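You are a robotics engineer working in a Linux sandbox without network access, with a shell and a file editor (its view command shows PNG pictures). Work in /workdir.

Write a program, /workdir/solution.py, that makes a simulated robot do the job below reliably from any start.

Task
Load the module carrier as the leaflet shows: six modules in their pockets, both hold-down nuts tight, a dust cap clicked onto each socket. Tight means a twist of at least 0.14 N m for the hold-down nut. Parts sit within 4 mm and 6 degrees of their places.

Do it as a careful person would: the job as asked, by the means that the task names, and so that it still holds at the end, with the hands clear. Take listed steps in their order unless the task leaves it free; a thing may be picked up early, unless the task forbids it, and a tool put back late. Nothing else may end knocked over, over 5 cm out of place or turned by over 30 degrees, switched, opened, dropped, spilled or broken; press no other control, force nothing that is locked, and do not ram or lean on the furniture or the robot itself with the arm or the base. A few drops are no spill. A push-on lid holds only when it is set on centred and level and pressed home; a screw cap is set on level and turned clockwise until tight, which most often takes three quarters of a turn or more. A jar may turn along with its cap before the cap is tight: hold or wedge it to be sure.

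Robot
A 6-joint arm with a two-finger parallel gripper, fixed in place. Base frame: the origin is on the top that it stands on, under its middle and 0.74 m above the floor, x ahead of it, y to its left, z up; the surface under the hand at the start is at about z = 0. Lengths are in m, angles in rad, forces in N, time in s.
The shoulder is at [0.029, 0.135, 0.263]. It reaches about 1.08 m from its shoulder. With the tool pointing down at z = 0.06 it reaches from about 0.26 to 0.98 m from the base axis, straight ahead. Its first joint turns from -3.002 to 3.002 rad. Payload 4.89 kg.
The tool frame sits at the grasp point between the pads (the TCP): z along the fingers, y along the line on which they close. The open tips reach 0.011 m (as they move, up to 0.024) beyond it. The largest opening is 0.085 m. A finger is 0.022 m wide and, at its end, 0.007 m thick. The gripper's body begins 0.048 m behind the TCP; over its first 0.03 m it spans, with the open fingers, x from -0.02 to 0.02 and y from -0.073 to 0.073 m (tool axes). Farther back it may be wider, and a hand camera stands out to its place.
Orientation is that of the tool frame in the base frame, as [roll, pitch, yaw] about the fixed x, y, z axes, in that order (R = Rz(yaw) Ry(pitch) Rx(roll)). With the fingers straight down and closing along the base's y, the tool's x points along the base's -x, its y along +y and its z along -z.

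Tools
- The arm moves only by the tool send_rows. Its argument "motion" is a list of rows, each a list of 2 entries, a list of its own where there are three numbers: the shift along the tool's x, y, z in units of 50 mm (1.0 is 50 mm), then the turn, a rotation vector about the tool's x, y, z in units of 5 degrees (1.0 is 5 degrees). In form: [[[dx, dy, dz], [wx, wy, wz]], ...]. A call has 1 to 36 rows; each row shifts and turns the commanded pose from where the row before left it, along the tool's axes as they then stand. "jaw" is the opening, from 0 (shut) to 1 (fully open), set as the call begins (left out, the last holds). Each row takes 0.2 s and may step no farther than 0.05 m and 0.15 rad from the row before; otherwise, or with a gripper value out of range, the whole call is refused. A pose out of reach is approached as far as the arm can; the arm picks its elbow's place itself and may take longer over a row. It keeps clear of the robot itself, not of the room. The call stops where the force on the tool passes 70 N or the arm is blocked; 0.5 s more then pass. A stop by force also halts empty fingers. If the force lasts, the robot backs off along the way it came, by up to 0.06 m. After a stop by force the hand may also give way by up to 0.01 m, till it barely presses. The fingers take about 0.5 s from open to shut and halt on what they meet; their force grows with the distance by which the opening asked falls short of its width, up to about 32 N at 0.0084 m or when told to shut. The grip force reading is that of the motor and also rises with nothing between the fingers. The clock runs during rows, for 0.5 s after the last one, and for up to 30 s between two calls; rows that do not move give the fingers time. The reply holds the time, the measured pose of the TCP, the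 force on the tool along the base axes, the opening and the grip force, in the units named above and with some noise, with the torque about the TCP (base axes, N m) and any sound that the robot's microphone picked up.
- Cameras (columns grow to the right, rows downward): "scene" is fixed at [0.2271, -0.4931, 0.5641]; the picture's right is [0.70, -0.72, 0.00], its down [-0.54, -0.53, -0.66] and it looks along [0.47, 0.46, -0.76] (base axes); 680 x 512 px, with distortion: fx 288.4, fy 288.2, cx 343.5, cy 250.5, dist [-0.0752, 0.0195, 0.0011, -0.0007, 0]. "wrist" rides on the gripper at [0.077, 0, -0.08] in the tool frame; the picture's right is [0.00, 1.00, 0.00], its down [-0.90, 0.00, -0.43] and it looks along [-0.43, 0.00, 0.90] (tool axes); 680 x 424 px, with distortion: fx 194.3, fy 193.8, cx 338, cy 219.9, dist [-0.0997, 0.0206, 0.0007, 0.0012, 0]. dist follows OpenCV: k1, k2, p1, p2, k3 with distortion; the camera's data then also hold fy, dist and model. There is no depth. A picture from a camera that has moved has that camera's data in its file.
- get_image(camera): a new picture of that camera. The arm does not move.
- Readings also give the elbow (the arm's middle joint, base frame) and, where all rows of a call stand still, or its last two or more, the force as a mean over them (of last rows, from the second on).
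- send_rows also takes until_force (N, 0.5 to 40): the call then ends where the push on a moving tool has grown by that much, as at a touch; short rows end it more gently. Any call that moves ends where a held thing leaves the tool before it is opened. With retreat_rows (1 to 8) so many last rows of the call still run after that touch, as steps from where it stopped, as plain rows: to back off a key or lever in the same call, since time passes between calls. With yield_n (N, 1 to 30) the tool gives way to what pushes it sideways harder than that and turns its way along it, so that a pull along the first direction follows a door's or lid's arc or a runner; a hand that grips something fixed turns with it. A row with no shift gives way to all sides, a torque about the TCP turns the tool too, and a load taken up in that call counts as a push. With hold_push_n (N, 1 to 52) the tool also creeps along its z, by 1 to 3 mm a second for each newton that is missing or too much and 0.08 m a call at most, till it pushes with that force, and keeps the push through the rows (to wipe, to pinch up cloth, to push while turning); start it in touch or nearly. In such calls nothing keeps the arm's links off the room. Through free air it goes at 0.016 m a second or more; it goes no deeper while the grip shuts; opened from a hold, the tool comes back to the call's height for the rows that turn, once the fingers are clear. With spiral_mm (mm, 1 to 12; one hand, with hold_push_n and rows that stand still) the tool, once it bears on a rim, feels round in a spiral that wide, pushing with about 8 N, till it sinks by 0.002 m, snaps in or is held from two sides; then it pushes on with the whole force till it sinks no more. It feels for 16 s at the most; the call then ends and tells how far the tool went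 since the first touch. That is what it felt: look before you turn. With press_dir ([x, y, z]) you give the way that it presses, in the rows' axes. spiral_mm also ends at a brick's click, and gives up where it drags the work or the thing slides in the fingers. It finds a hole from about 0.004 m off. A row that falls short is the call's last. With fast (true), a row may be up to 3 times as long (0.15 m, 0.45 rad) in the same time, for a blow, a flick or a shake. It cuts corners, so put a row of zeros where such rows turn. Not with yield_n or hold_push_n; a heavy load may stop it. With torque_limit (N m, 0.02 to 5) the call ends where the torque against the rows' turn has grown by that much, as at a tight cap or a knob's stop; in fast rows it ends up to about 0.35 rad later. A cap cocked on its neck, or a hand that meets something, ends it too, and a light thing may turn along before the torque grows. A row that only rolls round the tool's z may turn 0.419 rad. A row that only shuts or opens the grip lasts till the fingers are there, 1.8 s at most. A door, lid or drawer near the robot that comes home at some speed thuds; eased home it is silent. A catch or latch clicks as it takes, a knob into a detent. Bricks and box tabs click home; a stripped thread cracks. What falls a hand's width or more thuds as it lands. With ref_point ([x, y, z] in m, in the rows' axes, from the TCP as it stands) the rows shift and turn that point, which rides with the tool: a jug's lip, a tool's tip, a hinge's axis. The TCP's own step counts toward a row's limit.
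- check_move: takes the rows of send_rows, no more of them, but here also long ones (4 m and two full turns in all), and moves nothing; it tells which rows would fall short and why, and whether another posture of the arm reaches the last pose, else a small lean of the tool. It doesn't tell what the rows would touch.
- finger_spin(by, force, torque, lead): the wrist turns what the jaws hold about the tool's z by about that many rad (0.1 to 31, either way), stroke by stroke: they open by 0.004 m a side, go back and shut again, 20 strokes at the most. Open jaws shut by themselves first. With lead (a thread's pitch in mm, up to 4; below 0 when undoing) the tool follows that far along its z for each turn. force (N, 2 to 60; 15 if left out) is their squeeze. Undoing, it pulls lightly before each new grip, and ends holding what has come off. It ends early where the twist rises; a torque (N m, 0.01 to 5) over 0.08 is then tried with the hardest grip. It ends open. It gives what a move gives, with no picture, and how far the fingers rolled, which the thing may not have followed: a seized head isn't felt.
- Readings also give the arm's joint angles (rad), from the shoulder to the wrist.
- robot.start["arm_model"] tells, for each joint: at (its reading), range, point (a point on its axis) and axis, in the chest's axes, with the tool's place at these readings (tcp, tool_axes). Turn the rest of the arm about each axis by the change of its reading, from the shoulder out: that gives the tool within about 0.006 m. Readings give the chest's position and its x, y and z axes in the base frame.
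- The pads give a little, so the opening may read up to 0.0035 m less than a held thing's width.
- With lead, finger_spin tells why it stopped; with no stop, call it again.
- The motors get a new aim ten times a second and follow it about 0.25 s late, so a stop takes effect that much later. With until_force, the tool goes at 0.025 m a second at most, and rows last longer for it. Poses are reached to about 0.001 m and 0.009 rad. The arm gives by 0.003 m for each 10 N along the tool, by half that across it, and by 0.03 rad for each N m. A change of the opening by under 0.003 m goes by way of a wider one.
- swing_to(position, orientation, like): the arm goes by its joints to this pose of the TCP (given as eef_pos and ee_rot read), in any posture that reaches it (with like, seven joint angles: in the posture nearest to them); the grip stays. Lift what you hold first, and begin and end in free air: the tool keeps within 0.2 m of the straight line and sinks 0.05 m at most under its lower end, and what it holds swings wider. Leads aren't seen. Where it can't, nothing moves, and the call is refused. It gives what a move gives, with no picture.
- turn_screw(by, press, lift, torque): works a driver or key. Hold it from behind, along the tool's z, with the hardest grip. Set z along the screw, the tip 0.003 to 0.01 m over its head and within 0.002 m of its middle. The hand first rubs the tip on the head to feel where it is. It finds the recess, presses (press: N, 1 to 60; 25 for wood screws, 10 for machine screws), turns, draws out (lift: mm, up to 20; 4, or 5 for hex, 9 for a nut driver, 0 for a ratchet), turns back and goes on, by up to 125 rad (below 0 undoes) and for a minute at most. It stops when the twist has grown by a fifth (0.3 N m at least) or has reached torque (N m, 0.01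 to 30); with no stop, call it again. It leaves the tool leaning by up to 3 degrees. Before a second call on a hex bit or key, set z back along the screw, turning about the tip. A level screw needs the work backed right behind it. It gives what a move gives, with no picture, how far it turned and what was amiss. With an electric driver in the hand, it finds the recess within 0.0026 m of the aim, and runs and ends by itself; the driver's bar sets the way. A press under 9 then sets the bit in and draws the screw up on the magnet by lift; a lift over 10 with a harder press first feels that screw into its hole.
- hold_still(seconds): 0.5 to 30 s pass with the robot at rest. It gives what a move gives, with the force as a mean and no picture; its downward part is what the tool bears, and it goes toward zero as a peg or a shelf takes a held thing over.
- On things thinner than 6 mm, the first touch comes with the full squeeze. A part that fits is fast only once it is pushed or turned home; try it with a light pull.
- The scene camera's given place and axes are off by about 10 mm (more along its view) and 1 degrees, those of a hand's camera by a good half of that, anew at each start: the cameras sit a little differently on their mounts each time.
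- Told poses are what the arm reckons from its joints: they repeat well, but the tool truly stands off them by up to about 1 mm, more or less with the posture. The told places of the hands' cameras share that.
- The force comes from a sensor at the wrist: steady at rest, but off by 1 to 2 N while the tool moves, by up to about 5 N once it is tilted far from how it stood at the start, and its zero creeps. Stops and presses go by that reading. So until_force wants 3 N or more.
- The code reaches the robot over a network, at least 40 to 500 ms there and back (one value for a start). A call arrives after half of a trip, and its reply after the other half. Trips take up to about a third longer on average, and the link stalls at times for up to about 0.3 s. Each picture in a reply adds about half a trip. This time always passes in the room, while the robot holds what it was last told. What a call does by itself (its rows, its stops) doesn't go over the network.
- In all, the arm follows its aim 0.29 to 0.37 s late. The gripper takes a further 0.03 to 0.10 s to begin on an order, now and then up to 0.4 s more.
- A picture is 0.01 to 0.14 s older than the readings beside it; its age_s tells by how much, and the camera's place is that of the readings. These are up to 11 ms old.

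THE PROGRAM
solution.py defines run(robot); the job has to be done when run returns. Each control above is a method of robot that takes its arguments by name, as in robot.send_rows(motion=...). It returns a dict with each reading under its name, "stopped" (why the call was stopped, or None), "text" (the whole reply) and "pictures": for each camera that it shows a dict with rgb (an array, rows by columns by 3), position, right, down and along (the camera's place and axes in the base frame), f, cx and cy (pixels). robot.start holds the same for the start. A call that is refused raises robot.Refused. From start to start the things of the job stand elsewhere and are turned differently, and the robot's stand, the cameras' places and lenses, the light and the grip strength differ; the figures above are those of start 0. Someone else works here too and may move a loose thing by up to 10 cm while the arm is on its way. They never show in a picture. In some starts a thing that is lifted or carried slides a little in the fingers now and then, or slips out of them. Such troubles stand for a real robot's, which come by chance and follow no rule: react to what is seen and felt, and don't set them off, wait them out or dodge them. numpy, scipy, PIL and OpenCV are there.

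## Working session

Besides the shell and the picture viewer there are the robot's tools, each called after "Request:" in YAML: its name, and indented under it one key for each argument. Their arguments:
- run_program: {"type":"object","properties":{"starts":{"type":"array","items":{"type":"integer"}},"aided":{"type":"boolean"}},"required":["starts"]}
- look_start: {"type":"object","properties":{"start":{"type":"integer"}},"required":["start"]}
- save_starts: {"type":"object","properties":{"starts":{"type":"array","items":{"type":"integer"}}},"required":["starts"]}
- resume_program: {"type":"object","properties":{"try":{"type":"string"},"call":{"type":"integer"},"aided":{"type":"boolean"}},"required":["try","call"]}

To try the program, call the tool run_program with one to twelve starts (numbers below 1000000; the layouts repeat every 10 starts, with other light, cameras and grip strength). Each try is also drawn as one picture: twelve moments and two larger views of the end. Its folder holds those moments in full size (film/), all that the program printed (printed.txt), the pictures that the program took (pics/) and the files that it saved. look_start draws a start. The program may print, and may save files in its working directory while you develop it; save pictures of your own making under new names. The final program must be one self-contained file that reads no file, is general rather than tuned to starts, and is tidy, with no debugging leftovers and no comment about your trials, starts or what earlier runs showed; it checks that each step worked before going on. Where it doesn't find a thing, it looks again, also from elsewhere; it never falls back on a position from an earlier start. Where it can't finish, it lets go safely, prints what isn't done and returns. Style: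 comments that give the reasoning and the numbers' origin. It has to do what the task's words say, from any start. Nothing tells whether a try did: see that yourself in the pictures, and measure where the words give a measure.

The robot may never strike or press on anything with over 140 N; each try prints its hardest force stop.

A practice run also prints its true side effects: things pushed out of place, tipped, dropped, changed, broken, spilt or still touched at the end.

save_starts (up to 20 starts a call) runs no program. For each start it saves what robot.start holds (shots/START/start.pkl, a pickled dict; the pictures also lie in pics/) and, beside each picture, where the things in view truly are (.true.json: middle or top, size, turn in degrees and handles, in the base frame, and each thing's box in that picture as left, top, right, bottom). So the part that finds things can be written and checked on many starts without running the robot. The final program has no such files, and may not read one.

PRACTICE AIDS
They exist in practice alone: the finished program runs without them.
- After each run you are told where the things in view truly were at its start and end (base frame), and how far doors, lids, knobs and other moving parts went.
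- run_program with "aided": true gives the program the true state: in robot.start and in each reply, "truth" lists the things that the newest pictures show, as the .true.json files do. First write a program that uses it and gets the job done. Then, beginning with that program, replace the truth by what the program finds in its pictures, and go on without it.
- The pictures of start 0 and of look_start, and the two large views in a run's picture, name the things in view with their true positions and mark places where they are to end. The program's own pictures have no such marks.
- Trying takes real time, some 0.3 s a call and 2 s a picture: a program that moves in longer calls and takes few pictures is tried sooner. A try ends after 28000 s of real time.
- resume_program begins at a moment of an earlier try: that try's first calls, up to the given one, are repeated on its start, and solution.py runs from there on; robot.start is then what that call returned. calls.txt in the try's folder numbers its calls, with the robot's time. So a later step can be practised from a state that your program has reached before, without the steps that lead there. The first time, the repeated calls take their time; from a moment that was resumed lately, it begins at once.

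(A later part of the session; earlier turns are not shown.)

Request:
run_program:
  starts: [50,51,52,53,54,55,56,57,58,59]
  aided: true

```text
start 50: the program ran to its end; ended at 881 s after 298 calls; force stops 0; side effects: none; picture: runs/019_start50/film.png
truly, at the start (base frame, m): module carrier middle [0.553, -0.035, 0.02], turned -45.0 degrees; tested control module middle [0.354, -0.177, 0.015], turned 138.0 degrees; tested control module middle [0.248, 0.114, 0.015], turned 141.0 degrees; tested control module middle [0.442, 0.191, 0.015], turned -55.0 degrees; tested control module middle [0.417, 0.359, 0.015], turned 41.0 degrees; tested control module middle [0.726, -0.211, 0.015], turned 138.0 degrees; tested control module middle [0.976, -0.17, 0.015], turned -2.0 degrees; dust cap middle [0.878, -0.235, 0.011], turned -91.0 degrees; dust cap middle [0.777, -0.292, 0.011], turned -152.0 degrees; dust cap middle [0.911, -0.307, 0.011], turned -70.0 degrees; dust cap middle [0.444, -0.241, 0.011], turned 77.0 degrees; dust cap middle [0.865, -0.391, 0.011], turned 5.0 degrees; dust cap middle [0.487, -0.36, 0.011], turned -56.0 degrees; hold-down nut middle [0.593, -0.301, 0.011], turned -146.0 degrees; hold-down nut middle [0.713, -0.349, 0.011], turned 70.0 degrees; leaflet middle [0.728, 0.16, 0.133], turned -45.0 degrees
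truly, at the end (base frame, m): module carrier middle [0.55, -0.035, 0.02], turned -45.0 degrees; tested control module middle [0.579, -0.152, 0.021], turned 136.0 degrees; tested control module middle [0.432, -0.008, 0.021], turned 135.0 degrees; tested control module middle [0.521, 0.083, 0.021], turned -44.0 degrees; tested control module middle [0.505, -0.08, 0.021], turned 135.0 degrees; tested control module middle [0.595, 0.011, 0.021], turned -44.0 degrees; tested control module middle [0.668, -0.061, 0.021], turned -44.0 degrees; dust cap middle [0.687, -0.019, 0.039], turned -44.0 degrees; dust cap middle [0.614, 0.053, 0.039], turned -45.0 degrees; dust cap middle [0.485, -0.123, 0.039], turned -45.0 degrees; dust cap middle [0.541, 0.126, 0.039], turned -45.0 degrees; dust cap middle [0.413, -0.05, 0.039], turned 135.0 degrees; dust cap middle [0.56, -0.194, 0.039], turned -45.0 degrees; hold-down nut middle [0.513, 0.002, 0.034], turned 158.0 degrees; hold-down nut middle [0.586, -0.071, 0.034], turned 90.0 degrees; leaflet middle [0.728, 0.16, 0.133], turned -45.0 degrees
module 5: a move ended early (stopped in row 9: the held thing left the tool; the commanded pose is now the measured one)
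module 5: a move ended early (stopped in row 7: the held thing left the tool; the commanded pose is now the measured one)
The carrier is loaded.

start 51: the program ran to its end; ended at 1030 s after 355 calls; force stops 0; side effects: none; picture: runs/019_start51/film.png
truly, at the start (base frame, m): module carrier middle [0.537, -0.05, 0.02], turned -45.0 degrees; tested control module middle [0.246, -0.02, 0.015], turned -52.0 degrees; tested control module middle [0.178, 0.233, 0.015], turned -81.0 degrees; tested control module middle [0.303, 0.139, 0.015], turned 96.0 degrees; tested control module middle [0.427, 0.272, 0.015], turned 88.0 degrees; tested control module middle [0.697, -0.255, 0.015], turned -141.0 degrees; tested control module middle [0.877, -0.215, 0.015], turned -166.0 degrees; dust cap middle [0.784, -0.155, 0.011], turned -116.0 degrees; dust cap middle [0.594, -0.314, 0.011], turned 54.0 degrees; dust cap middle [0.759, -0.431, 0.011], turned -117.0 degrees; dust cap middle [0.884, -0.373, 0.011], turned -116.0 degrees; dust cap middle [0.433, -0.246, 0.011], turned -59.0 degrees; dust cap middle [0.702, -0.41, 0.011], turned -143.0 degrees; hold-down nut middle [0.695, -0.512, 0.011], turned 120.0 degrees; hold-down nut middle [0.611, -0.473, 0.011], turned 14.0 degrees
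truly, at the end (base frame, m): module carrier middle [0.535, -0.049, 0.02], turned -45.0 degrees; tested control module middle [0.49, -0.094, 0.021], turned 135.0 degrees; tested control module middle [0.562, -0.168, 0.021], turned 135.0 degrees; tested control module middle [0.417, -0.02, 0.021], turned 136.0 degrees; tested control module middle [0.507, 0.069, 0.021], turned -45.0 degrees; tested control module middle [0.58, -0.003, 0.021], turned -45.0 degrees; tested control module middle [0.654, -0.076, 0.021], turned -45.0 degrees; dust cap middle [0.6, 0.039, 0.039], turned -46.0 degrees; dust cap middle [0.674, -0.034, 0.039], turned 135.0 degrees; dust cap middle [0.47, -0.136, 0.039], turned -45.0 degrees; dust cap middle [0.398, -0.063, 0.039], turned 135.0 degrees; dust cap middle [0.527, 0.112, 0.039], turned 135.0 degrees; dust cap middle [0.543, -0.211, 0.039], turned 135.0 degrees; hold-down nut middle [0.572, -0.086, 0.034], turned -134.0 degrees; hold-down nut middle [0.499, -0.013, 0.034], turned -105.0 degrees; leaflet middle [0.754, 0.134, 0.133], turned -45.0 degrees
module 4: injected drop
module 4: injected drop
module 5: injected drop
module 5: injected drop
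nut 1: injected drop
cap 1: injected drop
The carrier is loaded.

start 52: the program ran to its end; ended at 1014 s after 373 calls; force stops 0; side effects: none; picture: runs/019_start52/film.png
truly, at the start (base frame, m): module carrier middle [0.515, -0.112, 0.02], turned -48.0 degrees; tested control module middle [0.227, -0.011, 0.015], turned 131.0 degrees; tested control module middle [0.174, 0.173, 0.015], turned -142.0 degrees; tested control module middle [0.376, 0.096, 0.015], turned 47.0 degrees; tested control module middle [0.347, 0.323, 0.015], turned 99.0 degrees; tested control module middle [0.715, -0.257, 0.015], turned -27.0 degrees; tested control module middle [0.923, -0.231, 0.015], turned 116.0 degrees; dust cap middle [0.535, -0.388, 0.011], turned 17.0 degrees; dust cap middle [0.556, -0.542, 0.011], turned -58.0 degrees; dust cap middle [0.686, -0.422, 0.011], turned 77.0 degrees; dust cap middle [0.835, -0.361, 0.011], turned -134.0 degrees; dust cap middle [0.943, -0.412, 0.011], turned -52.0 degrees; dust cap middle [0.649, -0.352, 0.011], turned 90.0 degrees; hold-down nut middle [0.431, -0.379, 0.011], turned -109.0 degrees; hold-down nut middle [0.757, -0.567, 0.011], turned -50.0 degrees
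truly, at the end (base frame, m): module carrier middle [0.512, -0.11, 0.02], turned -48.0 degrees; tested control module middle [0.396, -0.078, 0.021], turned 132.0 degrees; tested control module middle [0.467, -0.154, 0.021], turned 132.0 degrees; tested control module middle [0.491, 0.008, 0.021], turned -47.0 degrees; tested control module middle [0.534, -0.23, 0.021], turned 132.0 degrees; tested control module middle [0.56, -0.068, 0.021], turned -48.0 degrees; tested control module middle [0.629, -0.145, 0.021], turned -48.0 degrees; dust cap middle [0.582, -0.026, 0.039], turned -48.0 degrees; dust cap middle [0.445, -0.195, 0.039], turned 132.0 degrees; dust cap middle [0.513, -0.271, 0.04], turned 132.0 degrees; dust cap middle [0.651, -0.103, 0.039], turned 132.0 degrees; dust cap middle [0.374, -0.119, 0.039], turned 131.0 degrees; dust cap middle [0.512, 0.05, 0.039], turned -47.0 degrees; hold-down nut middle [0.478, -0.072, 0.034], turned 115.0 degrees; hold-down nut middle [0.547, -0.149, 0.034], turned 86.0 degrees; leaflet middle [0.751, 0.068, 0.133], turned -42.0 degrees
module 1: a move ended early (stopped in row 7: the held thing left the tool; the commanded pose is now the measured one)
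module 1: injected drop
cap 2: injected drop
cap 4: injected drop
cap 5: injected drop
The carrier is loaded.

start 53: the program ran to its end; ended at 1343 s after 460 calls; force stops 0; side effects: none; picture: runs/019_start53/film.png
truly, at the start (base frame, m): module carrier middle [0.349, -0.295, 0.02], turned -88.0 degrees; tested control module middle [0.224, -0.065, 0.015], turned -85.0 degrees; tested control module middle [0.193, 0.083, 0.015], turned -59.0 degrees; tested control module middle [0.382, -0.038, 0.015], turned -92.0 degrees; tested control module middle [0.571, 0.0, 0.015], turned -5.0 degrees; tested control module middle [0.388, -0.542, 0.015], turned 167.0 degrees; tested control module middle [0.524, -0.727, 0.015], turned 59.0 degrees; dust cap middle [0.141, -0.319, 0.011], turned -108.0 degrees; dust cap middle [0.115, -0.684, 0.011], turned -95.0 degrees; dust cap middle [0.15, -0.758, 0.011], turned 114.0 degrees; dust cap middle [0.238, -0.546, 0.011], turned -125.0 degrees; dust cap middle [0.295, -0.73, 0.011], turned -5.0 degrees; dust cap middle [0.167, -0.523, 0.011], turned 172.0 degrees; hold-down nut middle [0.249, -0.624, 0.011], turned -80.0 degrees; hold-down nut middle [0.072, -0.536, 0.011], turned -108.0 degrees
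truly, at the end (base frame, m): module carrier middle [0.348, -0.293, 0.02], turned -88.0 degrees; tested control module middle [0.284, -0.296, 0.021], turned 92.0 degrees; tested control module middle [0.28, -0.193, 0.021], turned 92.0 degrees; tested control module middle [0.408, -0.187, 0.021], turned -88.0 degrees; tested control module middle [0.286, -0.398, 0.021], turned 92.0 degrees; tested control module middle [0.412, -0.29, 0.021], turned -88.0 degrees; tested control module middle [0.414, -0.394, 0.021], turned -88.0 degrees; dust cap middle [0.451, -0.17, 0.039], turned 92.0 degrees; dust cap middle [0.24, -0.313, 0.039], turned -89.0 degrees; dust cap middle [0.243, -0.416, 0.039], turned 92.0 degrees; dust cap middle [0.455, -0.272, 0.039], turned 92.0 degrees; dust cap middle [0.237, -0.21, 0.039], turned -89.0 degrees; dust cap middle [0.458, -0.376, 0.039], turned -88.0 degrees; hold-down nut middle [0.346, -0.241, 0.034], turned -128.0 degrees; hold-down nut middle [0.349, -0.344, 0.034], turned -17.0 degrees; leaflet middle [0.623, -0.302, 0.133], turned -88.0 degrees
module 6: injected drop
nut 1: injected drop
cap 2: injected drop
cap 6: injected drop
cap 6: a move ended early (stopped in row 3: the held thing left the tool; the commanded pose is now the measured one)
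The carrier is loaded.

start 54: the program ran to its end; ended at 1149 s after 438 calls; force stops 0; side effects: none; picture: runs/019_start54/film.png
truly, at the start (base frame, m): module carrier middle [0.47, 0.027, 0.02], turned -48.0 degrees; tested control module middle [0.237, 0.133, 0.015], turned -55.0 degrees; tested control module middle [0.086, 0.176, 0.015], turned -48.0 degrees; tested control module middle [0.422, 0.342, 0.015], turned -160.0 degrees; tested control module middle [0.118, 0.329, 0.015], turned 38.0 degrees; tested control module middle [0.705, -0.124, 0.015], turned -78.0 degrees; tested control module middle [0.919, -0.216, 0.015], turned 1.0 degrees; dust cap middle [0.727, -0.374, 0.011], turned 91.0 degrees; dust cap middle [0.689, -0.286, 0.011], turned -14.0 degrees; dust cap middle [0.569, -0.365, 0.011], turned 143.0 degrees; dust cap middle [0.305, -0.24, 0.011], turned -146.0 degrees; dust cap middle [0.378, -0.259, 0.011], turned 47.0 degrees; dust cap middle [0.327, -0.349, 0.011], turned 31.0 degrees; hold-down nut middle [0.411, -0.368, 0.011], turned 39.0 degrees; hold-down nut middle [0.263, -0.122, 0.011], turned 92.0 degrees; leaflet middle [0.698, 0.189, 0.133], turned -46.0 degrees
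truly, at the end (base frame, m): module carrier middle [0.466, 0.029, 0.02], turned -48.0 degrees; tested control module middle [0.488, -0.091, 0.021], turned 132.0 degrees; tested control module middle [0.35, 0.064, 0.021], turned 132.0 degrees; tested control module middle [0.418, -0.013, 0.021], turned 132.0 degrees; tested control module middle [0.514, 0.072, 0.021], turned -47.0 degrees; tested control module middle [0.445, 0.149, 0.021], turned -48.0 degrees; tested control module middle [0.584, -0.004, 0.021], turned -48.0 degrees; dust cap middle [0.397, -0.055, 0.039], turned 132.0 degrees; dust cap middle [0.536, 0.114, 0.039], turned 133.0 degrees; dust cap middle [0.606, 0.037, 0.039], turned 132.0 degrees; dust cap middle [0.328, 0.022, 0.039], turned 132.0 degrees; dust cap middle [0.466, 0.19, 0.039], turned 132.0 degrees; dust cap middle [0.467, -0.132, 0.039], turned 132.0 degrees; hold-down nut middle [0.432, 0.067, 0.034], turned -122.0 degrees; hold-down nut middle [0.501, -0.009, 0.034], turned 80.0 degrees; leaflet middle [0.698, 0.189, 0.133], turned -46.0 degrees
module 3: injected drop
module 6: injected drop
cap 2: injected drop
cap 2: injected drop
cap 2: injected drop
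cap 4: the cap hangs too crooked to be put in
The carrier is loaded.

start 55: the program ran to its end; ended at 1349 s after 509 calls; force stops 1, the hardest at 70 N; side effects: none; picture: runs/019_start55/film.png
truly, at the start (base frame, m): module carrier middle [0.332, -0.418, 0.02], turned -84.0 degrees; tested control module middle [0.27, -0.17, 0.015], turned 96.0 degrees; tested control module middle [0.263, -0.035, 0.015], turned -104.0 degrees; tested control module middle [0.422, -0.148, 0.015], turned 59.0 degrees; tested control module middle [0.458, 0.025, 0.015], turned 13.0 degrees; tested control module middle [0.427, -0.686, 0.015], turned -96.0 degrees; tested control module middle [0.506, -0.853, 0.015], turned -159.0 degrees; dust cap middle [0.045, -0.451, 0.011], turned 50.0 degrees; dust cap middle [0.58, -0.676, 0.011], turned -13.0 degrees; dust cap middle [0.109, -0.666, 0.011], turned 93.0 degrees; dust cap middle [0.214, -0.643, 0.011], turned 112.0 degrees; dust cap middle [0.032, -0.738, 0.011], turned -55.0 degrees; dust cap middle [0.284, -0.897, 0.011], turned 60.0 degrees; hold-down nut middle [0.308, -0.767, 0.011], turned -164.0 degrees; hold-down nut middle [0.196, -0.888, 0.011], turned -65.0 degrees; leaflet middle [0.634, -0.415, 0.133], turned -90.0 degrees
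truly, at the end (base frame, m): module carrier middle [0.33, -0.417, 0.02], turned -84.0 degrees; tested control module middle [0.276, -0.527, 0.021], turned 96.0 degrees; tested control module middle [0.404, -0.514, 0.021], turned -84.0 degrees; tested control module middle [0.267, -0.424, 0.021], turned 95.0 degrees; tested control module middle [0.384, -0.309, 0.021], turned -85.0 degrees; tested control module middle [0.394, -0.41, 0.021], turned -85.0 degrees; tested control module middle [0.257, -0.321, 0.021], turned 96.0 degrees; dust cap middle [0.225, -0.444, 0.039], turned 95.0 degrees; dust cap middle [0.215, -0.341, 0.039], turned 95.0 degrees; dust cap middle [0.437, -0.39, 0.039], turned -85.0 degrees; dust cap middle [0.426, -0.289, 0.039], turned 95.0 degrees; dust cap middle [0.234, -0.547, 0.039], turned 96.0 degrees; dust cap middle [0.446, -0.493, 0.039], turned -84.0 degrees; hold-down nut middle [0.325, -0.366, 0.034], turned 73.0 degrees; hold-down nut middle [0.336, -0.468, 0.034], turned 33.0 degrees; leaflet middle [0.634, -0.415, 0.133], turned -90.0 degrees
module 1: the fingers missed the module
module 1: a move ended early (stopped in row 7: the held thing left the tool; the commanded pose is now the measured one)
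module 2: a move ended early (stopped in row 7: the held thing left the tool; the commanded pose is now the measured one)
cap 2: injected drop
cap 2: a move ended early (stopped in row 4: the held thing left the tool; the commanded pose is now the measured one)
cap 3: the cap does not stay put
cap 3: the cap does not stay put
cap 3: the cap does not stay put
cap 3: the cap does not stay put
cap 3: the cap does not stay put
cap 4: injected drop
cap 4: injected drop
The carrier is loaded.

start 56: the program ran to its end; ended at 1554 s after 497 calls; force stops 1, the hardest at 70 N; side effects: none; picture: runs/019_start56/film.png
truly, at the start (base frame, m): module carrier middle [0.675, 0.214, 0.02], turned -137.0 degrees; tested control module middle [0.574, 0.502, 0.015], turned -33.0 degrees; tested control module middle [0.834, 0.677, 0.015], turned -75.0 degrees; tested control module middle [0.889, 0.378, 0.015], turned -160.0 degrees; tested control module middle [0.975, 0.524, 0.015], turned 149.0 degrees; tested control module middle [0.53, 0.014, 0.015], turned -131.0 degrees; tested control module middle [0.442, -0.185, 0.015], turned 44.0 degrees; dust cap middle [0.455, 0.352, 0.011], turned -60.0 degrees; dust cap middle [0.387, 0.183, 0.011], turned 65.0 degrees; dust cap middle [0.334, 0.275, 0.011], turned -74.0 degrees; dust cap middle [0.288, 0.123, 0.011], turned -144.0 degrees; dust cap middle [0.443, 0.082, 0.011], turned 120.0 degrees; dust cap middle [0.325, 0.072, 0.011], turned 82.0 degrees; hold-down nut middle [0.406, 0.035, 0.011], turned 41.0 degrees; hold-down nut middle [0.276, -0.078, 0.011], turned -28.0 degrees
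truly, at the end (base frame, m): module carrier middle [0.673, 0.215, 0.02], turned -137.0 degrees; tested control module middle [0.793, 0.237, 0.021], turned -136.0 degrees; tested control module middle [0.705, 0.332, 0.021], turned 43.0 degrees; tested control module middle [0.555, 0.19, 0.021], turned 43.0 degrees; tested control module middle [0.63, 0.26, 0.021], turned 43.0 degrees; tested control module middle [0.718, 0.169, 0.021], turned -137.0 degrees; tested control module middle [0.642, 0.098, 0.021], turned -137.0 degrees; dust cap middle [0.835, 0.217, 0.039], turned -137.0 degrees; dust cap middle [0.684, 0.076, 0.039], turned 43.0 degrees; dust cap middle [0.513, 0.212, 0.039], turned -137.0 degrees; dust cap middle [0.663, 0.354, 0.039], turned -137.0 degrees; dust cap middle [0.759, 0.147, 0.039], turned 43.0 degrees; dust cap middle [0.588, 0.281, 0.039], turned -138.0 degrees; hold-down nut middle [0.711, 0.25, 0.034], turned -95.0 degrees; hold-down nut middle [0.635, 0.179, 0.034], turned -105.0 degrees; leaflet middle [0.862, 0.042, 0.133], turned -135.0 degrees
module 1: injected drop
module 1: injected drop
module 1: injected drop
module 5: injected drop
module 5: injected drop
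nut 1: injected drop
nut 1: injected drop
cap 1: injected drop
cap 1: the cap does not stay put
cap 5: the fingers missed the cap
The carrier is loaded.

start 57: the program ran to its end; ended at 1171 s after 427 calls; force stops 0; side effects: none; picture: runs/019_start57/film.png
truly, at the start (base frame, m): module carrier middle [0.218, -0.353, 0.02], turned 3.0 degrees; tested control module middle [0.192, -0.077, 0.015], turned 73.0 degrees; tested control module middle [0.262, 0.105, 0.015], turned -17.0 degrees; tested control module middle [0.348, -0.113, 0.015], turned 25.0 degrees; tested control module middle [0.445, 0.126, 0.015], turned -76.0 degrees; tested control module middle [0.389, -0.578, 0.015], turned -81.0 degrees; tested control module middle [0.371, -0.688, 0.015], turned -90.0 degrees; dust cap middle [0.126, -0.557, 0.011], turned -71.0 degrees; dust cap middle [0.41, -0.805, 0.011], turned -31.0 degrees; dust cap middle [0.05, -0.645, 0.011], turned 147.0 degrees; dust cap middle [0.249, -0.848, 0.011], turned -33.0 degrees; dust cap middle [0.153, -0.762, 0.011], turned 17.0 degrees; dust cap middle [0.269, -0.734, 0.011], turned -160.0 degrees; hold-down nut middle [0.184, -0.692, 0.011], turned -116.0 degrees; hold-down nut middle [0.209, -0.564, 0.011], turned -81.0 degrees; leaflet middle [0.58, -0.311, 0.133], turned -89.0 degrees
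truly, at the end (base frame, m): module carrier middle [0.217, -0.349, 0.02], turned 4.0 degrees; tested control module middle [0.118, -0.42, 0.021], turned -176.0 degrees; tested control module middle [0.221, -0.414, 0.021], turned -176.0 degrees; tested control module middle [0.11, -0.293, 0.021], turned 4.0 degrees; tested control module middle [0.324, -0.407, 0.021], turned -176.0 degrees; tested control module middle [0.212, -0.287, 0.021], turned 4.0 degrees; tested control module middle [0.315, -0.28, 0.021], turned 4.0 degrees; dust cap middle [0.091, -0.25, 0.039], turned -177.0 degrees; dust cap middle [0.137, -0.463, 0.039], turned -176.0 degrees; dust cap middle [0.193, -0.244, 0.039], turned 4.0 degrees; dust cap middle [0.24, -0.456, 0.039], turned 4.0 degrees; dust cap middle [0.343, -0.449, 0.039], turned 4.0 degrees; dust cap middle [0.296, -0.237, 0.039], turned -175.0 degrees; hold-down nut middle [0.269, -0.346, 0.034], turned -20.0 degrees; hold-down nut middle [0.166, -0.353, 0.034], turned -160.0 degrees; leaflet middle [0.58, -0.311, 0.133], turned -89.0 degrees
module 2: injected drop
nut 1: the fingers missed the nut
nut 2: injected drop
The carrier is loaded.

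start 58: the program ran to its end; ended at 1555 s after 587 calls; force stops 0; side effects: none; picture: runs/019_start58/film.png
truly, at the start (base frame, m): module carrier middle [0.402, -0.225, 0.02], turned 46.0 degrees; tested control module middle [0.247, -0.04, 0.015], turned -178.0 degrees; tested control module middle [0.409, 0.319, 0.015], turned -138.0 degrees; tested control module middle [0.35, 0.187, 0.015], turned 96.0 degrees; tested control module middle [0.509, 0.039, 0.015], turned 144.0 degrees; tested control module middle [0.827, -0.202, 0.015], turned -62.0 degrees; tested control module middle [0.97, -0.309, 0.015], turned 42.0 degrees; dust cap middle [0.69, -0.432, 0.011], turned -5.0 degrees; dust cap middle [0.757, -0.293, 0.011], turned 42.0 degrees; dust cap middle [0.654, -0.288, 0.011], turned -18.0 degrees; dust cap middle [0.562, -0.359, 0.011], turned -160.0 degrees; dust cap middle [0.635, -0.105, 0.011], turned 67.0 degrees; dust cap middle [0.631, -0.395, 0.011], turned -108.0 degrees; hold-down nut middle [0.864, -0.398, 0.011], turned 53.0 degrees; hold-down nut middle [0.792, -0.592, 0.011], turned 32.0 degrees; leaflet middle [0.695, 0.12, 0.133], turned -44.0 degrees
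truly, at the end (base frame, m): module carrier middle [0.398, -0.223, 0.02], turned 46.0 degrees; tested control module middle [0.372, -0.342, 0.021], turned -134.0 degrees; tested control module middle [0.446, -0.269, 0.021], turned -134.0 degrees; tested control module middle [0.424, -0.106, 0.021], turned 46.0 degrees; tested control module middle [0.281, -0.254, 0.021], turned 46.0 degrees; tested control module middle [0.353, -0.18, 0.021], turned 47.0 degrees; tested control module middle [0.516, -0.195, 0.021], turned -134.0 degrees; dust cap middle [0.489, -0.288, 0.039], turned -134.0 degrees; dust cap middle [0.382, -0.086, 0.039], turned 45.0 degrees; dust cap middle [0.559, -0.214, 0.039], turned 46.0 degrees; dust cap middle [0.238, -0.235, 0.039], turned 46.0 degrees; dust cap middle [0.31, -0.161, 0.039], turned -134.0 degrees; dust cap middle [0.415, -0.361, 0.039], turned -134.0 degrees; hold-down nut middle [0.434, -0.186, 0.034], turned 56.0 degrees; hold-down nut middle [0.363, -0.261, 0.034], turned 171.0 degrees
nut 1: injected drop
nut 2: injected drop
cap 2: injected drop
cap 2: injected drop
cap 3: injected drop
cap 3: injected drop
cap 5: injected drop
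cap 5: injected drop
cap 6: module 6 does not show in its pocket
The carrier is loaded.

start 59: the program ran to its end; ended at 1146 s after 388 calls; force stops 0; side effects: none; picture: runs/019_start59/film.png
truly, at the start (base frame, m): module carrier middle [0.307, -0.341, 0.02], turned -87.0 degrees; tested control module middle [0.208, -0.08, 0.015], turned -114.0 degrees; tested control module middle [0.197, 0.068, 0.015], turned 65.0 degrees; tested control module middle [0.39, -0.109, 0.015], turned -94.0 degrees; tested control module middle [0.459, 0.054, 0.015], turned 124.0 degrees; tested control module middle [0.291, -0.693, 0.015], turned -2.0 degrees; tested control module middle [0.534, -0.664, 0.015], turned 149.0 degrees; dust cap middle [0.408, -0.559, 0.011], turned 93.0 degrees; dust cap middle [0.028, -0.656, 0.011], turned 97.0 degrees; dust cap middle [0.308, -0.892, 0.011], turned -57.0 degrees; dust cap middle [0.059, -0.782, 0.011], turned 82.0 degrees; dust cap middle [0.148, -0.686, 0.011], turned -95.0 degrees; dust cap middle [0.185, -0.802, 0.011], turned -93.0 degrees; hold-down nut middle [0.097, -0.455, 0.011], turned 141.0 degrees; hold-down nut middle [0.197, -0.572, 0.011], turned 114.0 degrees; leaflet middle [0.569, -0.286, 0.133], turned -89.0 degrees
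truly, at the end (base frame, m): module carrier middle [0.306, -0.338, 0.02], turned -87.0 degrees; tested control module middle [0.242, -0.342, 0.021], turned 93.0 degrees; tested control module middle [0.237, -0.239, 0.021], turned 92.0 degrees; tested control module middle [0.365, -0.232, 0.021], turned -87.0 degrees; tested control module middle [0.247, -0.444, 0.021], turned 93.0 degrees; tested control module middle [0.37, -0.335, 0.021], turned -87.0 degrees; tested control module middle [0.374, -0.437, 0.021], turned -87.0 degrees; dust cap middle [0.408, -0.213, 0.039], turned -87.0 degrees; dust cap middle [0.204, -0.462, 0.039], turned -87.0 degrees; dust cap middle [0.194, -0.257, 0.039], turned -88.0 degrees; dust cap middle [0.199, -0.36, 0.039], turned 92.0 degrees; dust cap middle [0.413, -0.317, 0.039], turned 93.0 degrees; dust cap middle [0.417, -0.419, 0.039], turned -88.0 degrees; hold-down nut middle [0.303, -0.287, 0.034], turned 75.0 degrees; hold-down nut middle [0.308, -0.39, 0.034], turned -148.0 degrees; leaflet middle [0.569, -0.286, 0.133], turned -89.0 degrees
module 2: injected drop
module 3: injected drop
module 6: a move ended early (stopped in row 13: the held thing left the tool; the commanded pose is now the measured one)
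module 6: injected drop
The carrier is loaded.
```

```bash
cd /workdir/runs; grep -h differences 019_start5*/log.txt | awk 'NR%4==1' | cut -c1-100 | head -12; echo; awk '/INJECT cap/{f=1} f' 019_start55/log.txt | grep -v 'track_carrier\|seated\|check_hold' | cut -c1-230 | head -60
```

```text
 73  176 p27 differences [0.1, 0.07, 0.01] [0.28, 0.2, 0.14]
182  405 p52 differences [-0.1, -0.07, 0.17] [0.26, 0.33, 0.14]
263  833 p77 differences [0.02, 0.22, 0.23] [0.36, 0.37, 0.14]
286  950 p77 differences [-0.0, 0.12, 0.13] [0.27, 0.28, 0.17]
274  831 p77 differences [-0.07, -0.18, 0.19] [0.38, 0.41, 0.21]
256  822 p77 differences [-0.06, 0.22, 0.14] [0.25, 0.37, 0.16]
 74  209 p27 differences [0.14, 0.16, 0.16] [0.35, 0.38, 0.13]
464 1492 p127 differences [0.06, -0.02, 0.17] [0.4, 0.36, 0.19]
416 1154 p102 differences [0.03, -0.05, 0.13] [0.31, 0.34, 0.16]
374 1130 p103 differences [0.02, -0.06, 0.13] [0.33, 0.31, 0.15]
206  473 p52 differences [-0.08, -0.0, 0.1] [0.3, 0.38, 0.18]

233  776 p71 INJECT cap (0.3728 -0.4854 0.0660 y-135.7 t0.1)
235  779 p71 !! travel injected drop
241  786 p73 notice ccccc FALLEN (0.3738 -0.4861 0.0256 y-135.2 t22.9)err [-1.3  0.9  2.4] yaw 1.8 truetilt 11 [3.6s]
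241  786 p73 find_dropped dust c(0.371 -0.486 0.033 y-137.0 t11) [3.7s]
241  786 p73 recover dust c(0.371 -0.486 0.033 y-137.0 t11) [4.0s]
241  786 p73 plan tip cap (0.3738 -0.4861 0.0256 y-135.2 t22.9) w52 lean8 h90 goal (0.3735 -0.6390 0.0313 y134.8 t172.0) err [-1.3  0.9  2.4] yaw 1.8 truetilt 11 
243  792 p74 notice cccccm FALLEN (0.3942 -0.4167 0.0248 y-91.2 t18.0)err [-4.3 -3.7 18.1] yaw -7.2 truetilt 0 FALLEN (0.3732 -0.4855 0.0255 y-133.2 t24.2)err [-2.1 -0.3  2.2] yaw 3.8 truetilt 11 [3.3s]
243  792 p74 plan tip cap (0.3732 -0.4855 0.0255 y-133.2 t24.2) w56 lean8 h60 goal (0.3724 -0.6395 0.0332 y106.8 t172.0) err [-2.1 -0.3  2.2] yaw 3.8 truetilt 11 
245  798 p75 notice cccccm FALLEN (0.3956 -0.4172 0.0297 y-89.4 t16.6)err [-3.  -4.9 23.1] yaw -5.4 truetilt 0 FALLEN (0.3732 -0.4853 0.0270 y-133.2 t24.2)err [-2.1 -0.1  3.7] yaw 3.8 truetilt 11 [3.8s]
245  798 p75 plan tip cap (0.3732 -0.4853 0.0270 y-133.2 t24.2) w56 lean8 h60 goal (0.3724 -0.6395 0.0316 y106.8 t172.0) err [-2.1 -0.1  3.7] yaw 3.8 truetilt 11 
249  809 p75    stop stopped in row 4: the held thing left the tool; the commande  [16.0, 9.1, 28.7]
249  809 p75    miss [-3.4  5.2 22.2 -0.4 -0.4 -0.2] goal (0.3720 -0.4877 0.0957 y107.0 t172.2) [-1.24, 0.56, 0.1, 0.14, 1.56, 0.04] rows 4 clock: 809.0 | eef_pos: [0.3772, -0.4865, 0.0733] | ee_rot: [3.13, -0.129, 1.871] | ft_for
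249  809 p75 !! rearrange a move ended early (stopped in row 4: the held thing left the tool; the commanded pose is now the measured one)
250  810 p75    stop stopped in row 2: the force on the tool passed its limit at   [-0.3, -1.2, 2.6]
254  815 p76 notice cccccm FALLEN (0.2778 -0.5189 0.0202 y92.9 t11.2)err [ 3.6  6.3 13.9] yaw -3.1 truetilt 0 FALLEN (0.3714 -0.4857 0.0176 y56.3 t0.1)err [ 1.4 -2.7 -4.7] yaw -0.7 truetilt 3 [3.9s]
254  815 p76 find_dropped  [4.0s]
254  815 p76 recover  [4.0s]
254  815 p76 plan tip cap (0.3714 -0.4857 0.0176 y56.3 t0.1) w52 lean0 h-90 goal (0.3717 -0.6371 0.0301 y146.3 t180.0) err [ 1.4 -2.7 -4.7] yaw -0.7 truetilt 3 
256  822 p77 differences [-0.06, 0.22, 0.14] [0.25, 0.37, 0.16]
256  822 p77 notice ccccc FALLEN (0.3702 -0.4827 0.0233 y56.8 t0.0)err [0.2 0.3 1. ] yaw -0.2 truetilt 3 [3.1s]
256  822 p77 plan tip cap (0.3702 -0.4827 0.0233 y56.8 t0.0) w52 lean0 h-90 goal (0.3717 -0.6371 0.0263 y146.8 t180.0) err [0.2 0.3 1. ] yaw -0.2 truetilt 3 
263  839 p77    stop stopped in row 8: the force on the tool changed by as much a  [0.3, -0.4, 1.0]
265  843 p77 set_down  
267  844 p78 notice ccccc [3.0s]
267  844 p78 find_dropped  [3.0s]
267  844 p78 rearrange  [3.1s]
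267  844 p78 plan put cap (0.3716 -0.6379 0.0000 y57.6 t0.0) w52 lean-8 h-90  err [ 0.6 -0.9 -0.3] yaw 0.6 truetilt 0 
269  849 p79 notice ccccc [2.2s]
269  849 p79 plan put cap (0.3713 -0.6377 0.0000 y57.3 t0.0) w52 lean-8 h-90  err [ 0.3 -0.7 -0.3] yaw 0.3 truetilt 0 
274  860 p80 take held-nominal [-0.  -0.4 -0.6  0.   0.1 -0.1] 0.84 op 0.0516 
280  868 p82    stop stopped in row 4: the force on the tool changed by as much a snap [0.5, -0.6, 1.0]
280  868 p82 lower short 0.1 xy [ 0.1 -0.3  0.1 -0.1  0.3  0.1] 
281  870 p82    stop stopped in row 3: the force on the tool changed by as much a  [0.3, -0.4, 1.6]
284  873 p83 step ======== cap 2 fastened True [9.1s]
284  873 p83 plan put cap (0.0320 -0.7384 0.0000 y124.8 t0.0) w52 lean0 h-90  err [ 0.  -0.4 -0.3] yaw -0.2 truetilt 0 
286  878 p84 notice ccccc FALLEN (0.2554 -0.8893 0.0280 y89.1 t151.5)err [-24.   10.    7.6] yaw 29.1 truetilt 0 
286  878 p84 plan tip cap (0.2554 -0.8893 0.0280 y89.1 t151.5) w55 lean0 h90 goal (0.2320 -0.7969 0.0222 y-0.9 t120.0) err [-24.   10.    7.6] yaw 29.1 truetilt 0 
288  887 p85 notice cccc 
288  887 p85 plan put cap (0.0316 -0.7385 0.0000 y125.0 t0.0) w52 lean0 h-90  err [-0.4 -0.5 -0.3] yaw -0.0 truetilt 0 
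290  895 p86 notice ccccc FALLEN (0.2544 -0.8885 0.0287 y50.7 t157.9)err [-27.1   5.4   7.8] yaw -9.3 truetilt 0 
290  895 p86 plan tip cap (0.2544 -0.8885 0.0287 y50.7 t157.9) w52 lean8 h90 goal (0.2488 -0.7956 0.0277 y-39.3 t172.0) err [-27.1   5.4   7.8] yaw -9.3 truetilt 0 
293  906 p87 notice cccc 
293  906 p87 plan put cap (0.0316 -0.7384 0.0000 y125.1 t0.0) w52 lean0 h-90  err [-0.4 -0.4 -0.3] yaw 0.1 truetilt 0 
296  916 p88 notice cccc FALLEN (0.2663 -0.8913 0.0224 y-85.9 t106.3)err [-28.    5.8   8.4] yaw 34.1 truetilt 0 
297  916 p88 plan tip cap (0.2663 -0.8913 0.0224 y-85.9 t106.3) w55 lean-30 h90 goal (0.2710 -0.7835 0.0231 y-145.9 t120.0) err [-28.    5.8   8.4] yaw 34.1 truetilt 0 
299  921 p89 notice cccc 
299  921 p89 plan put cap (0.0315 -0.7385 0.0000 y125.9 t0.0) w52 lean0 h-90  err [-0.5 -0.5 -0.3] yaw 0.9 truetilt 0 
301  925 p90 notice ccccc FALLEN (0.2574 -0.8866 0.0279 y39.8 t154.7)err [-25.3   6.    7.2] yaw -20.2 truetilt 0 
301  925 p90 !! approach the cap does not stay put
305  931 p91 notice ccccc FALLEN (0.2574 -0.8866 0.0279 y39.8 t154.7)err [-25.3   6.    7.2] yaw -20.2 truetilt 0 [1.9s]
305  931 p91 recover  [2.0s]
305  931 p91 plan tip cap (0.2574 -0.8866 0.0279 y39.8 t154.7) w52 lean15 h90 goal (0.2480 -0.7939 0.0285 y-50.2 t165.0) err [-25.3   6.    7.2] yaw -20.2 truetilt 0 
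308  943 p92 notice cccc 
308  943 p92 plan put cap (0.0319 -0.7383 0.0000 y124.9 t0.0) w52 lean0 h-90  err [-0.1 -0.3 -0.3] yaw -0.1 truetilt 0 
311  953 p93 notice cccc FALLEN (0.2664 -0.8913 0.0222 y-85.2 t106.3)err [-27.9   5.7   8.2] yaw 34.8 truetilt 0 
312  953 p93 plan tip cap (0.2664 -0.8913 0.0222 y-85.2 t106.3) w55 lean-30 h90 goal (0.2708 -0.7833 0.0231 y-145.2 t120.0) err [-27.9   5.7   8.2] yaw 34.8 truetilt 0 
314  958 p94 notice cccc 
314  958 p94 plan put cap (0.0316 -0.7386 0.0000 y124.8 t0.0) w52 lean0 h-90  err [-0.4 -0.6 -0.3] yaw -0.2 truetilt 0 
316  962 p95 notice cccc FALLEN (0.2665 -0.8912 0.0221 y-85.2 t106.4)err [-27.8   5.9   8.1] yaw 34.8 truetilt 0 
317  962 p95 plan tip cap (0.2665 -0.8912 0.0221 y-85.2 t106.4) w55 lean-30 h90 goal (0.2708 -0.7833 0.0231 y-145.2 t120.0) err [-27.8   5.9   8.1] yaw 34.8 truetilt 0 
```

```bash
cd /workdir/runs; grep -n -B9 -A7 'passed its limit' 019_start56/log.txt | grep -v 'track_carrier\|seated' | cut -c1-250; echo; grep -B7 -A12 'too crooked' 019_start54/log.txt | cut -c1-200 | grep -v track_; echo; grep -B8 -A8 'does not show in its pocket' 019_start58/log.txt | cut -c1-200
```

```text
343-444 1449 p122 lower short 0.4 xy [-0.  -0.   0.4 -0.1 -0.  -0.2] 
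344-445 1450 p122    stop stopped in row 3: the force on the tool changed by as much a  [-0.4, 0.2, -1.2]
348-448 1454 p123 step ======== cap 4 fastened True [2.8s]
349-448 1454 p123 plan put cap (0.3256 0.0724 0.0000 y81.2 t0.0) w52 lean8 h-90  err [ 0.6  0.4 -0.3] yaw -0.8 truetilt 0 
350-450 1460 p124 notice cc [1.5s]
351-450 1460 p124 plan put cap (0.3260 0.0722 0.0000 y80.9 t0.0) w52 lean8 h-90  err [ 1.   0.2 -0.3] yaw -1.1 truetilt 0 
352:453 1469 p124    stop stopped in row 1: the force on the tool passed its limit at   [1.3, 0.2, -0.6]
353-453 1469 p124 !! take the fingers missed the cap
354-458 1478 p125 notice cc [2.1s]
355-458 1478 p125 recover  [2.2s]
356-458 1478 p125 plan put cap (0.3826 0.0366 0.0000 y83.9 t0.0) w52 lean0 h-90  err [ 0.6 -0.4 -0.3] yaw -0.1 truetilt 0 
357-460 1482 p126 notice cc [1.5s]
358-460 1482 p126 plan put cap (0.3824 0.0364 0.0000 y84.0 t0.0) w52 lean0 h-90  err [ 0.4 -0.6 -0.3] yaw 0.0 truetilt 0 
359-464 1492 p127 differences [0.06, -0.02, 0.17] [0.4, 0.36, 0.19]

353 1013 p96 plan put cap (0.3266 -0.3471 0.0000 y-149.2 t0.0) w52 lean22 h-90  err [-0.4  1.9 -0.3] yaw -0.2 truetilt 0 
356 1024 p97 notice cccm FALLEN (0.4727 -0.0998 0.0204 y135.8 t6.2)err [-14.7  -8.8  14.3] yaw 3.8 truetilt 0 
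356 1024 p97 plan put cap (0.3267 -0.3486 0.0000 y-148.5 t0.0) w52 lean22 h-90  err [-0.3  0.4 -0.3] yaw 0.5 truetilt 0 
361 1034 p98 take held-nominal [ 0.1  0.1 -0.7  0.1 -0.6  0. ] 0.96 op 0.0516 
363 1038 p99 check_hold ['0.96', '0.96'] held-nominal [ 0.1  0.1 -0.7  0.1 -0.6  0. ] err [-0.4  0.5  0.2] yaw 0.1 truetilt 0 
363 1038 p99 seated module 4 True [-0.5  0.4  0.3 -0.   0.  -0.1] 1.00 err [-0.4  0.7  0.2] yaw 0.2 truetilt 0 
363 1038 p99 !! put the cap hangs too crooked to be put in
366 1043 p99 INJECT cap (0.4666 -0.2299 0.0458 y-48.0 t0.2)
368 1046 p99 !! set_down injected drop
368 1046 p99 set_aside  
372 1051 p100 notice ccc [2.4s]
372 1051 p100 find_dropped  [2.5s]
372 1051 p100 recover  [2.5s]
372 1051 p100 plan put cap (0.4672 -0.2288 0.0000 y130.2 t0.0) w52 lean0 h90  err [-0.8  0.2 -0.3] yaw -1.8 truetilt 0 
374 1056 p101 notice ccc [2.0s]
374 1056 p101 plan put cap (0.4681 -0.2285 0.0000 y131.9 t0.0) w52 lean0 h90  err [ 0.1  0.5 -0.3] yaw -0.1 truetilt 0 
378 1064 p102 differences [0.04, -0.17, 0.2] [0.38, 0.42, 0.22]
379 1066 p102 take held-nominal [ 0.  -0.   0.5 -0.   0.1  0. ] 1.00 op 0.0516 
381 1068 p103 check_hold ['1.00', '0.78'] held-nominal [ 0.  -0.   0.5 -0.   0.1  0. ] err [0.3 0.9 0.4] yaw 0.1 truetilt 0 

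552 1496 p152 take held-nominal [ 4.4 -0.2  0.   0.2  0.3 -0.2] 0.87 op 0.0216 
554 1501 p153 differences [0.05, -0.08, 0.14] [0.33, 0.3, 0.14]
554 1501 p153 check_hold ['0.87', '0.85'] held-nominal [ 4.4 -0.2  0.   0.2  0.3 -0.2] err [ 0.5 -0.7 -0.2] yaw 0.1 truetilt 0 
554 1501 p153 track_carrier (0.3982 -0.2239 0.0005 y46.3 t0.1) 1.00 
554 1501 p153 seated module 6 True [-0.2 -0.2 -0.2  0.   0.  -0.4] 0.85 err [ 1.3 -0.3  0.1] yaw -0.1 truetilt 0 
556 1503 p154 check_hold ['0.85', '0.80'] held-nominal [ 4.4 -0.2  0.   0.2  0.3 -0.2] err [ 0.6 -0.5 -0.4] yaw 0.1 truetilt 0 
556 1503 p154 track_carrier (0.3982 -0.2242 0.0004 y46.2 t0.1) 1.00 
556 1503 p154 seated module 6 False [ 0.2 -0.2 -0.5  0.   0.  -0.1] 0.50 err [ 0.7 -0.5 -0.5] yaw -0.3 truetilt 0 
556 1503 p154 !! put module 6 does not show in its pocket
560 1511 p154    stop stopped in row 8: the force on the tool changed by as much a  [-0.4, 0.6, -0.4]
562 1515 p154 set_down  
562 1515 p154 set_aside  
565 1518 p155 track_carrier (0.3983 -0.2239 0.0004 y46.2 t0.1) 1.00 
565 1518 p155 seated module 6 True [-0.  -0.1 -0.3 -0.   0.  -0.1] 0.90 err [ 1.2 -0.2 -0.2] yaw -0.3 truetilt 0 
565 1518 p155 seated cap 6 False [-4.  -3.7 -0.  -0.  -0.   0.9] 0.40 err [-62.4  69.4  27.4] yaw 0.6 truetilt 0 
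567 1520 p156 notice c 
567 1520 p156 find_dropped  [1.5s]
```

```bash
cd /workdir/runs/019_start56; sed -n '448,457p' calls.txt | cut -c1-260; cd ../019_start55; sed -n '244,253p' calls.txt | cut -c1-260; grep -B4 -A4 'fingers missed' log.txt ../019_start57/log.txt | cut -c1-200
```

```text
448 1454.4 s get_image
449 1460.5 s send_rows
450 1460.8 s get_image
451 1464.4 s send_rows
452 1467.5 s send_rows
453 1469.1 s send_rows
454 1470.8 s send_rows
455 1472.7 s send_rows
456 1475.2 s send_rows
457 1477.5 s send_rows
244 797.6 s send_rows
245 797.7 s get_image
246 803.2 s send_rows
247 805.9 s send_rows
248 807.8 s send_rows
249 809.0 s send_rows
250 809.8 s send_rows
251 810.9 s send_rows
252 813.1 s send_rows
253 814.9 s send_rows
log.txt- 21   74 p11 survey m(0.429 -0.687) n(0.309 -0.767) n(0.197 -0.888) c(0.285 -0.897) c(0.581 -0.676) c(0.031 -0.738) c(0.047 -0.451) c(0.215 -0.643) c(0.109 -0.665) m(0.507 -0.854) m(0.422 -0.1
log.txt- 21   74 p11 plan put module (0.4221 -0.1485 0.0000 y58.7 t0.0) w46 lean0 h90  err [ 0.1 -0.5  0. ] yaw -0.3 truetilt 0 
log.txt- 23   84 p12 notice ccccccmmmmmmnn [2.2s]
log.txt- 23   84 p12 plan put module (0.4219 -0.1482 0.0000 y58.7 t0.0) w46 lean0 h90  err [-0.1 -0.2  0. ] yaw -0.3 truetilt 0 
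log.txt: 26   92 p12 !! take the fingers missed the module
log.txt- 31   98 p13 notice ccccccmmmmmmnn [2.7s]
log.txt- 31   98 p13 recover  [2.8s]
log.txt- 32   98 p13 plan put module (0.2647 -0.0353 0.0000 y-103.8 t0.0) w46 lean8 h90  err [ 1.7 -0.3  0. ] yaw 0.2 truetilt 0 
log.txt- 34  108 p14 notice ccccccmmmmmmnn [1.8s]
--
../019_start57/log.txt-193  419 p50 review  
../019_start57/log.txt-193  419 p50 plan put nut (0.2114 -0.5649 0.0000 y0.0 t0.0) w27 lean0 h-180  err [ 2.4 -0.9  0.3] yaw 0.0 truetilt 0 
../019_start57/log.txt-195  424 p51 notice ccccccnn [1.7s]
../019_start57/log.txt-195  424 p51 plan put nut (0.2100 -0.5642 0.0000 y0.0 t0.0) w27 lean0 h-180  err [ 1.  -0.2  0.3] yaw 0.0 truetilt 0 
../019_start57/log.txt:198  432 p51 !! take the fingers missed the nut
../019_start57/log.txt-203  439 p52 differences [0.09, -0.13, 0.12] [0.34, 0.32, 0.18]
../019_start57/log.txt-203  439 p52 notice ccccccnn [3.6s]
../019_start57/log.txt-203  439 p52 recover  [3.7s]
../019_start57/log.txt-203  439 p52 plan put nut (0.2179 -0.6205 0.0000 y0.0 t0.0) w27 lean0 h-90  err [0.9 0.5 0.3] yaw 0.0 truetilt 0 
```

```bash
cd /workdir/runs; grep -c 'send_rows' 019_start5*/log.txt | tr '\n' ' '; echo; grep -h 'lower short' 019_start5*/log.txt | awk '{print ($6>3)?"big":"ok"}' | sort | uniq -c; grep -h -A2 'lower short [3-9]\|lower short [1-9][0-9]' 019_start5*/log.txt | cut -c1-150 | head -24; grep -B14 -A3 'stay put' 019_start56/log.txt | cut -c1-220
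```

```text
019_start50/log.txt:0 019_start51/log.txt:0 019_start52/log.txt:0 019_start53/log.txt:0 019_start54/log.txt:0 019_start55/log.txt:0 019_start56/log.txt:0 019_start57/log.txt:0 019_start58/log.txt:0 019_start59/log.txt:0 
      1 big
    134 ok
428 1135 p114 lower short 8.3 xy [-0.2 -0.3  8.3 -0.1  0.1 -0.2] 
429 1137 p114    stop stopped in row 4: the force on the tool changed by as much a snap [1.1, 0.0, 0.4]
432 1140 p115 track_carrier (0.4659 0.0294 0.0002 y-47.7 t0.2) 1.00 
363 1223 p96 notice cccccc FALLEN (0.4629 0.0991 0.0293 y99.2 t159.1)err [16.6 19.   8.3] yaw -20.8 truetilt 0 [3.1s]
363 1223 p96 plan tip cap (0.4629 0.0991 0.0293 y99.2 t159.1) w55 lean-30 h90 goal (0.4446 0.0721 0.0208 y69.2 t120.0) err [16.6 19.   8.3] yaw -20.8 truetilt 0 
366 1239 p97 notice ccccccc FALLEN (0.4572 0.0973 0.0266 y101.5 t161.0)err [11.1 17.   5.5] yaw -18.5 truetilt 0 [3.3s]
366 1239 p97 plan tip cap (0.4572 0.0973 0.0266 y101.5 t161.0) w56 lean0 h-150 goal (0.5132 0.0350 0.0255 y131.5 t180.0) err [11.1 17.   5.5] yaw -18.5 truetilt 0 
368 1248 p98 notice cccccc [4.0s]
368 1248 p98 plan put cap (0.6033 0.4206 0.0000 y65.2 t0.0) w52 lean0 h90  err [ 0.3 -0.4 -0.3] yaw 0.2 truetilt 0 
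370 1260 p99 notice cccccc FALLEN (0.4055 0.2038 0.0066 y-136.3 t18.1)err [16.7 18.   5.8] yaw -21.3 truetilt 0 [2.5s]
370 1260 p99 plan tip cap (0.4055 0.2038 0.0066 y-136.3 t18.1) w52 lean0 h90 goal (0.4132 0.1950 0.0274 y133.7 t180.0) err [16.7 18.   5.8] yaw -21.3 truetilt 0 
372 1271 p100 notice cccccc [2.4s]
372 1271 p100 plan put cap (0.6027 0.4206 0.0000 y65.2 t0.0) w52 lean0 h90  err [-0.3 -0.4 -0.3] yaw 0.2 truetilt 0 
374 1281 p101 notice cccccc FALLEN (0.4041 0.2030 0.0059 y-136.4 t17.9)err [15.4 17.2  5.1] yaw -21.4 truetilt 0 [3.5s]
374 1281 p101 plan tip cap (0.4041 0.2030 0.0059 y-136.4 t17.9) w52 lean0 h90 goal (0.3932 0.1950 0.0280 y133.6 t180.0) err [15.4 17.2  5.1] yaw -21.4 truetilt 0 
376 1293 p102 differences [0.06, 0.0, 0.17] [0.4, 0.38, 0.19]
376 1293 p102 notice ccccccc FALLEN (0.5834 0.4116 0.0198 y68.4 t132.1)err [-12.  -11.7   1.6] yaw 3.4 truetilt 0 FALLEN (0.3948 0.2060 0.0051 y-111.3 t16.7)err [ 9.4 20.5  4.4] yaw 3.7 truetilt 0 [2.4s]
376 1293 p102 !! approach the cap does not stay put
380 1301 p103 notice cccccc [4.0s]
380 1301 p103 recover  [4.1s]
380 1301 p103 plan put cap (0.6031 0.4204 0.0000 y64.1 t0.0) w52 lean0 h90  err [ 0.1 -0.6 -0.3] yaw -0.9 truetilt 0 
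```

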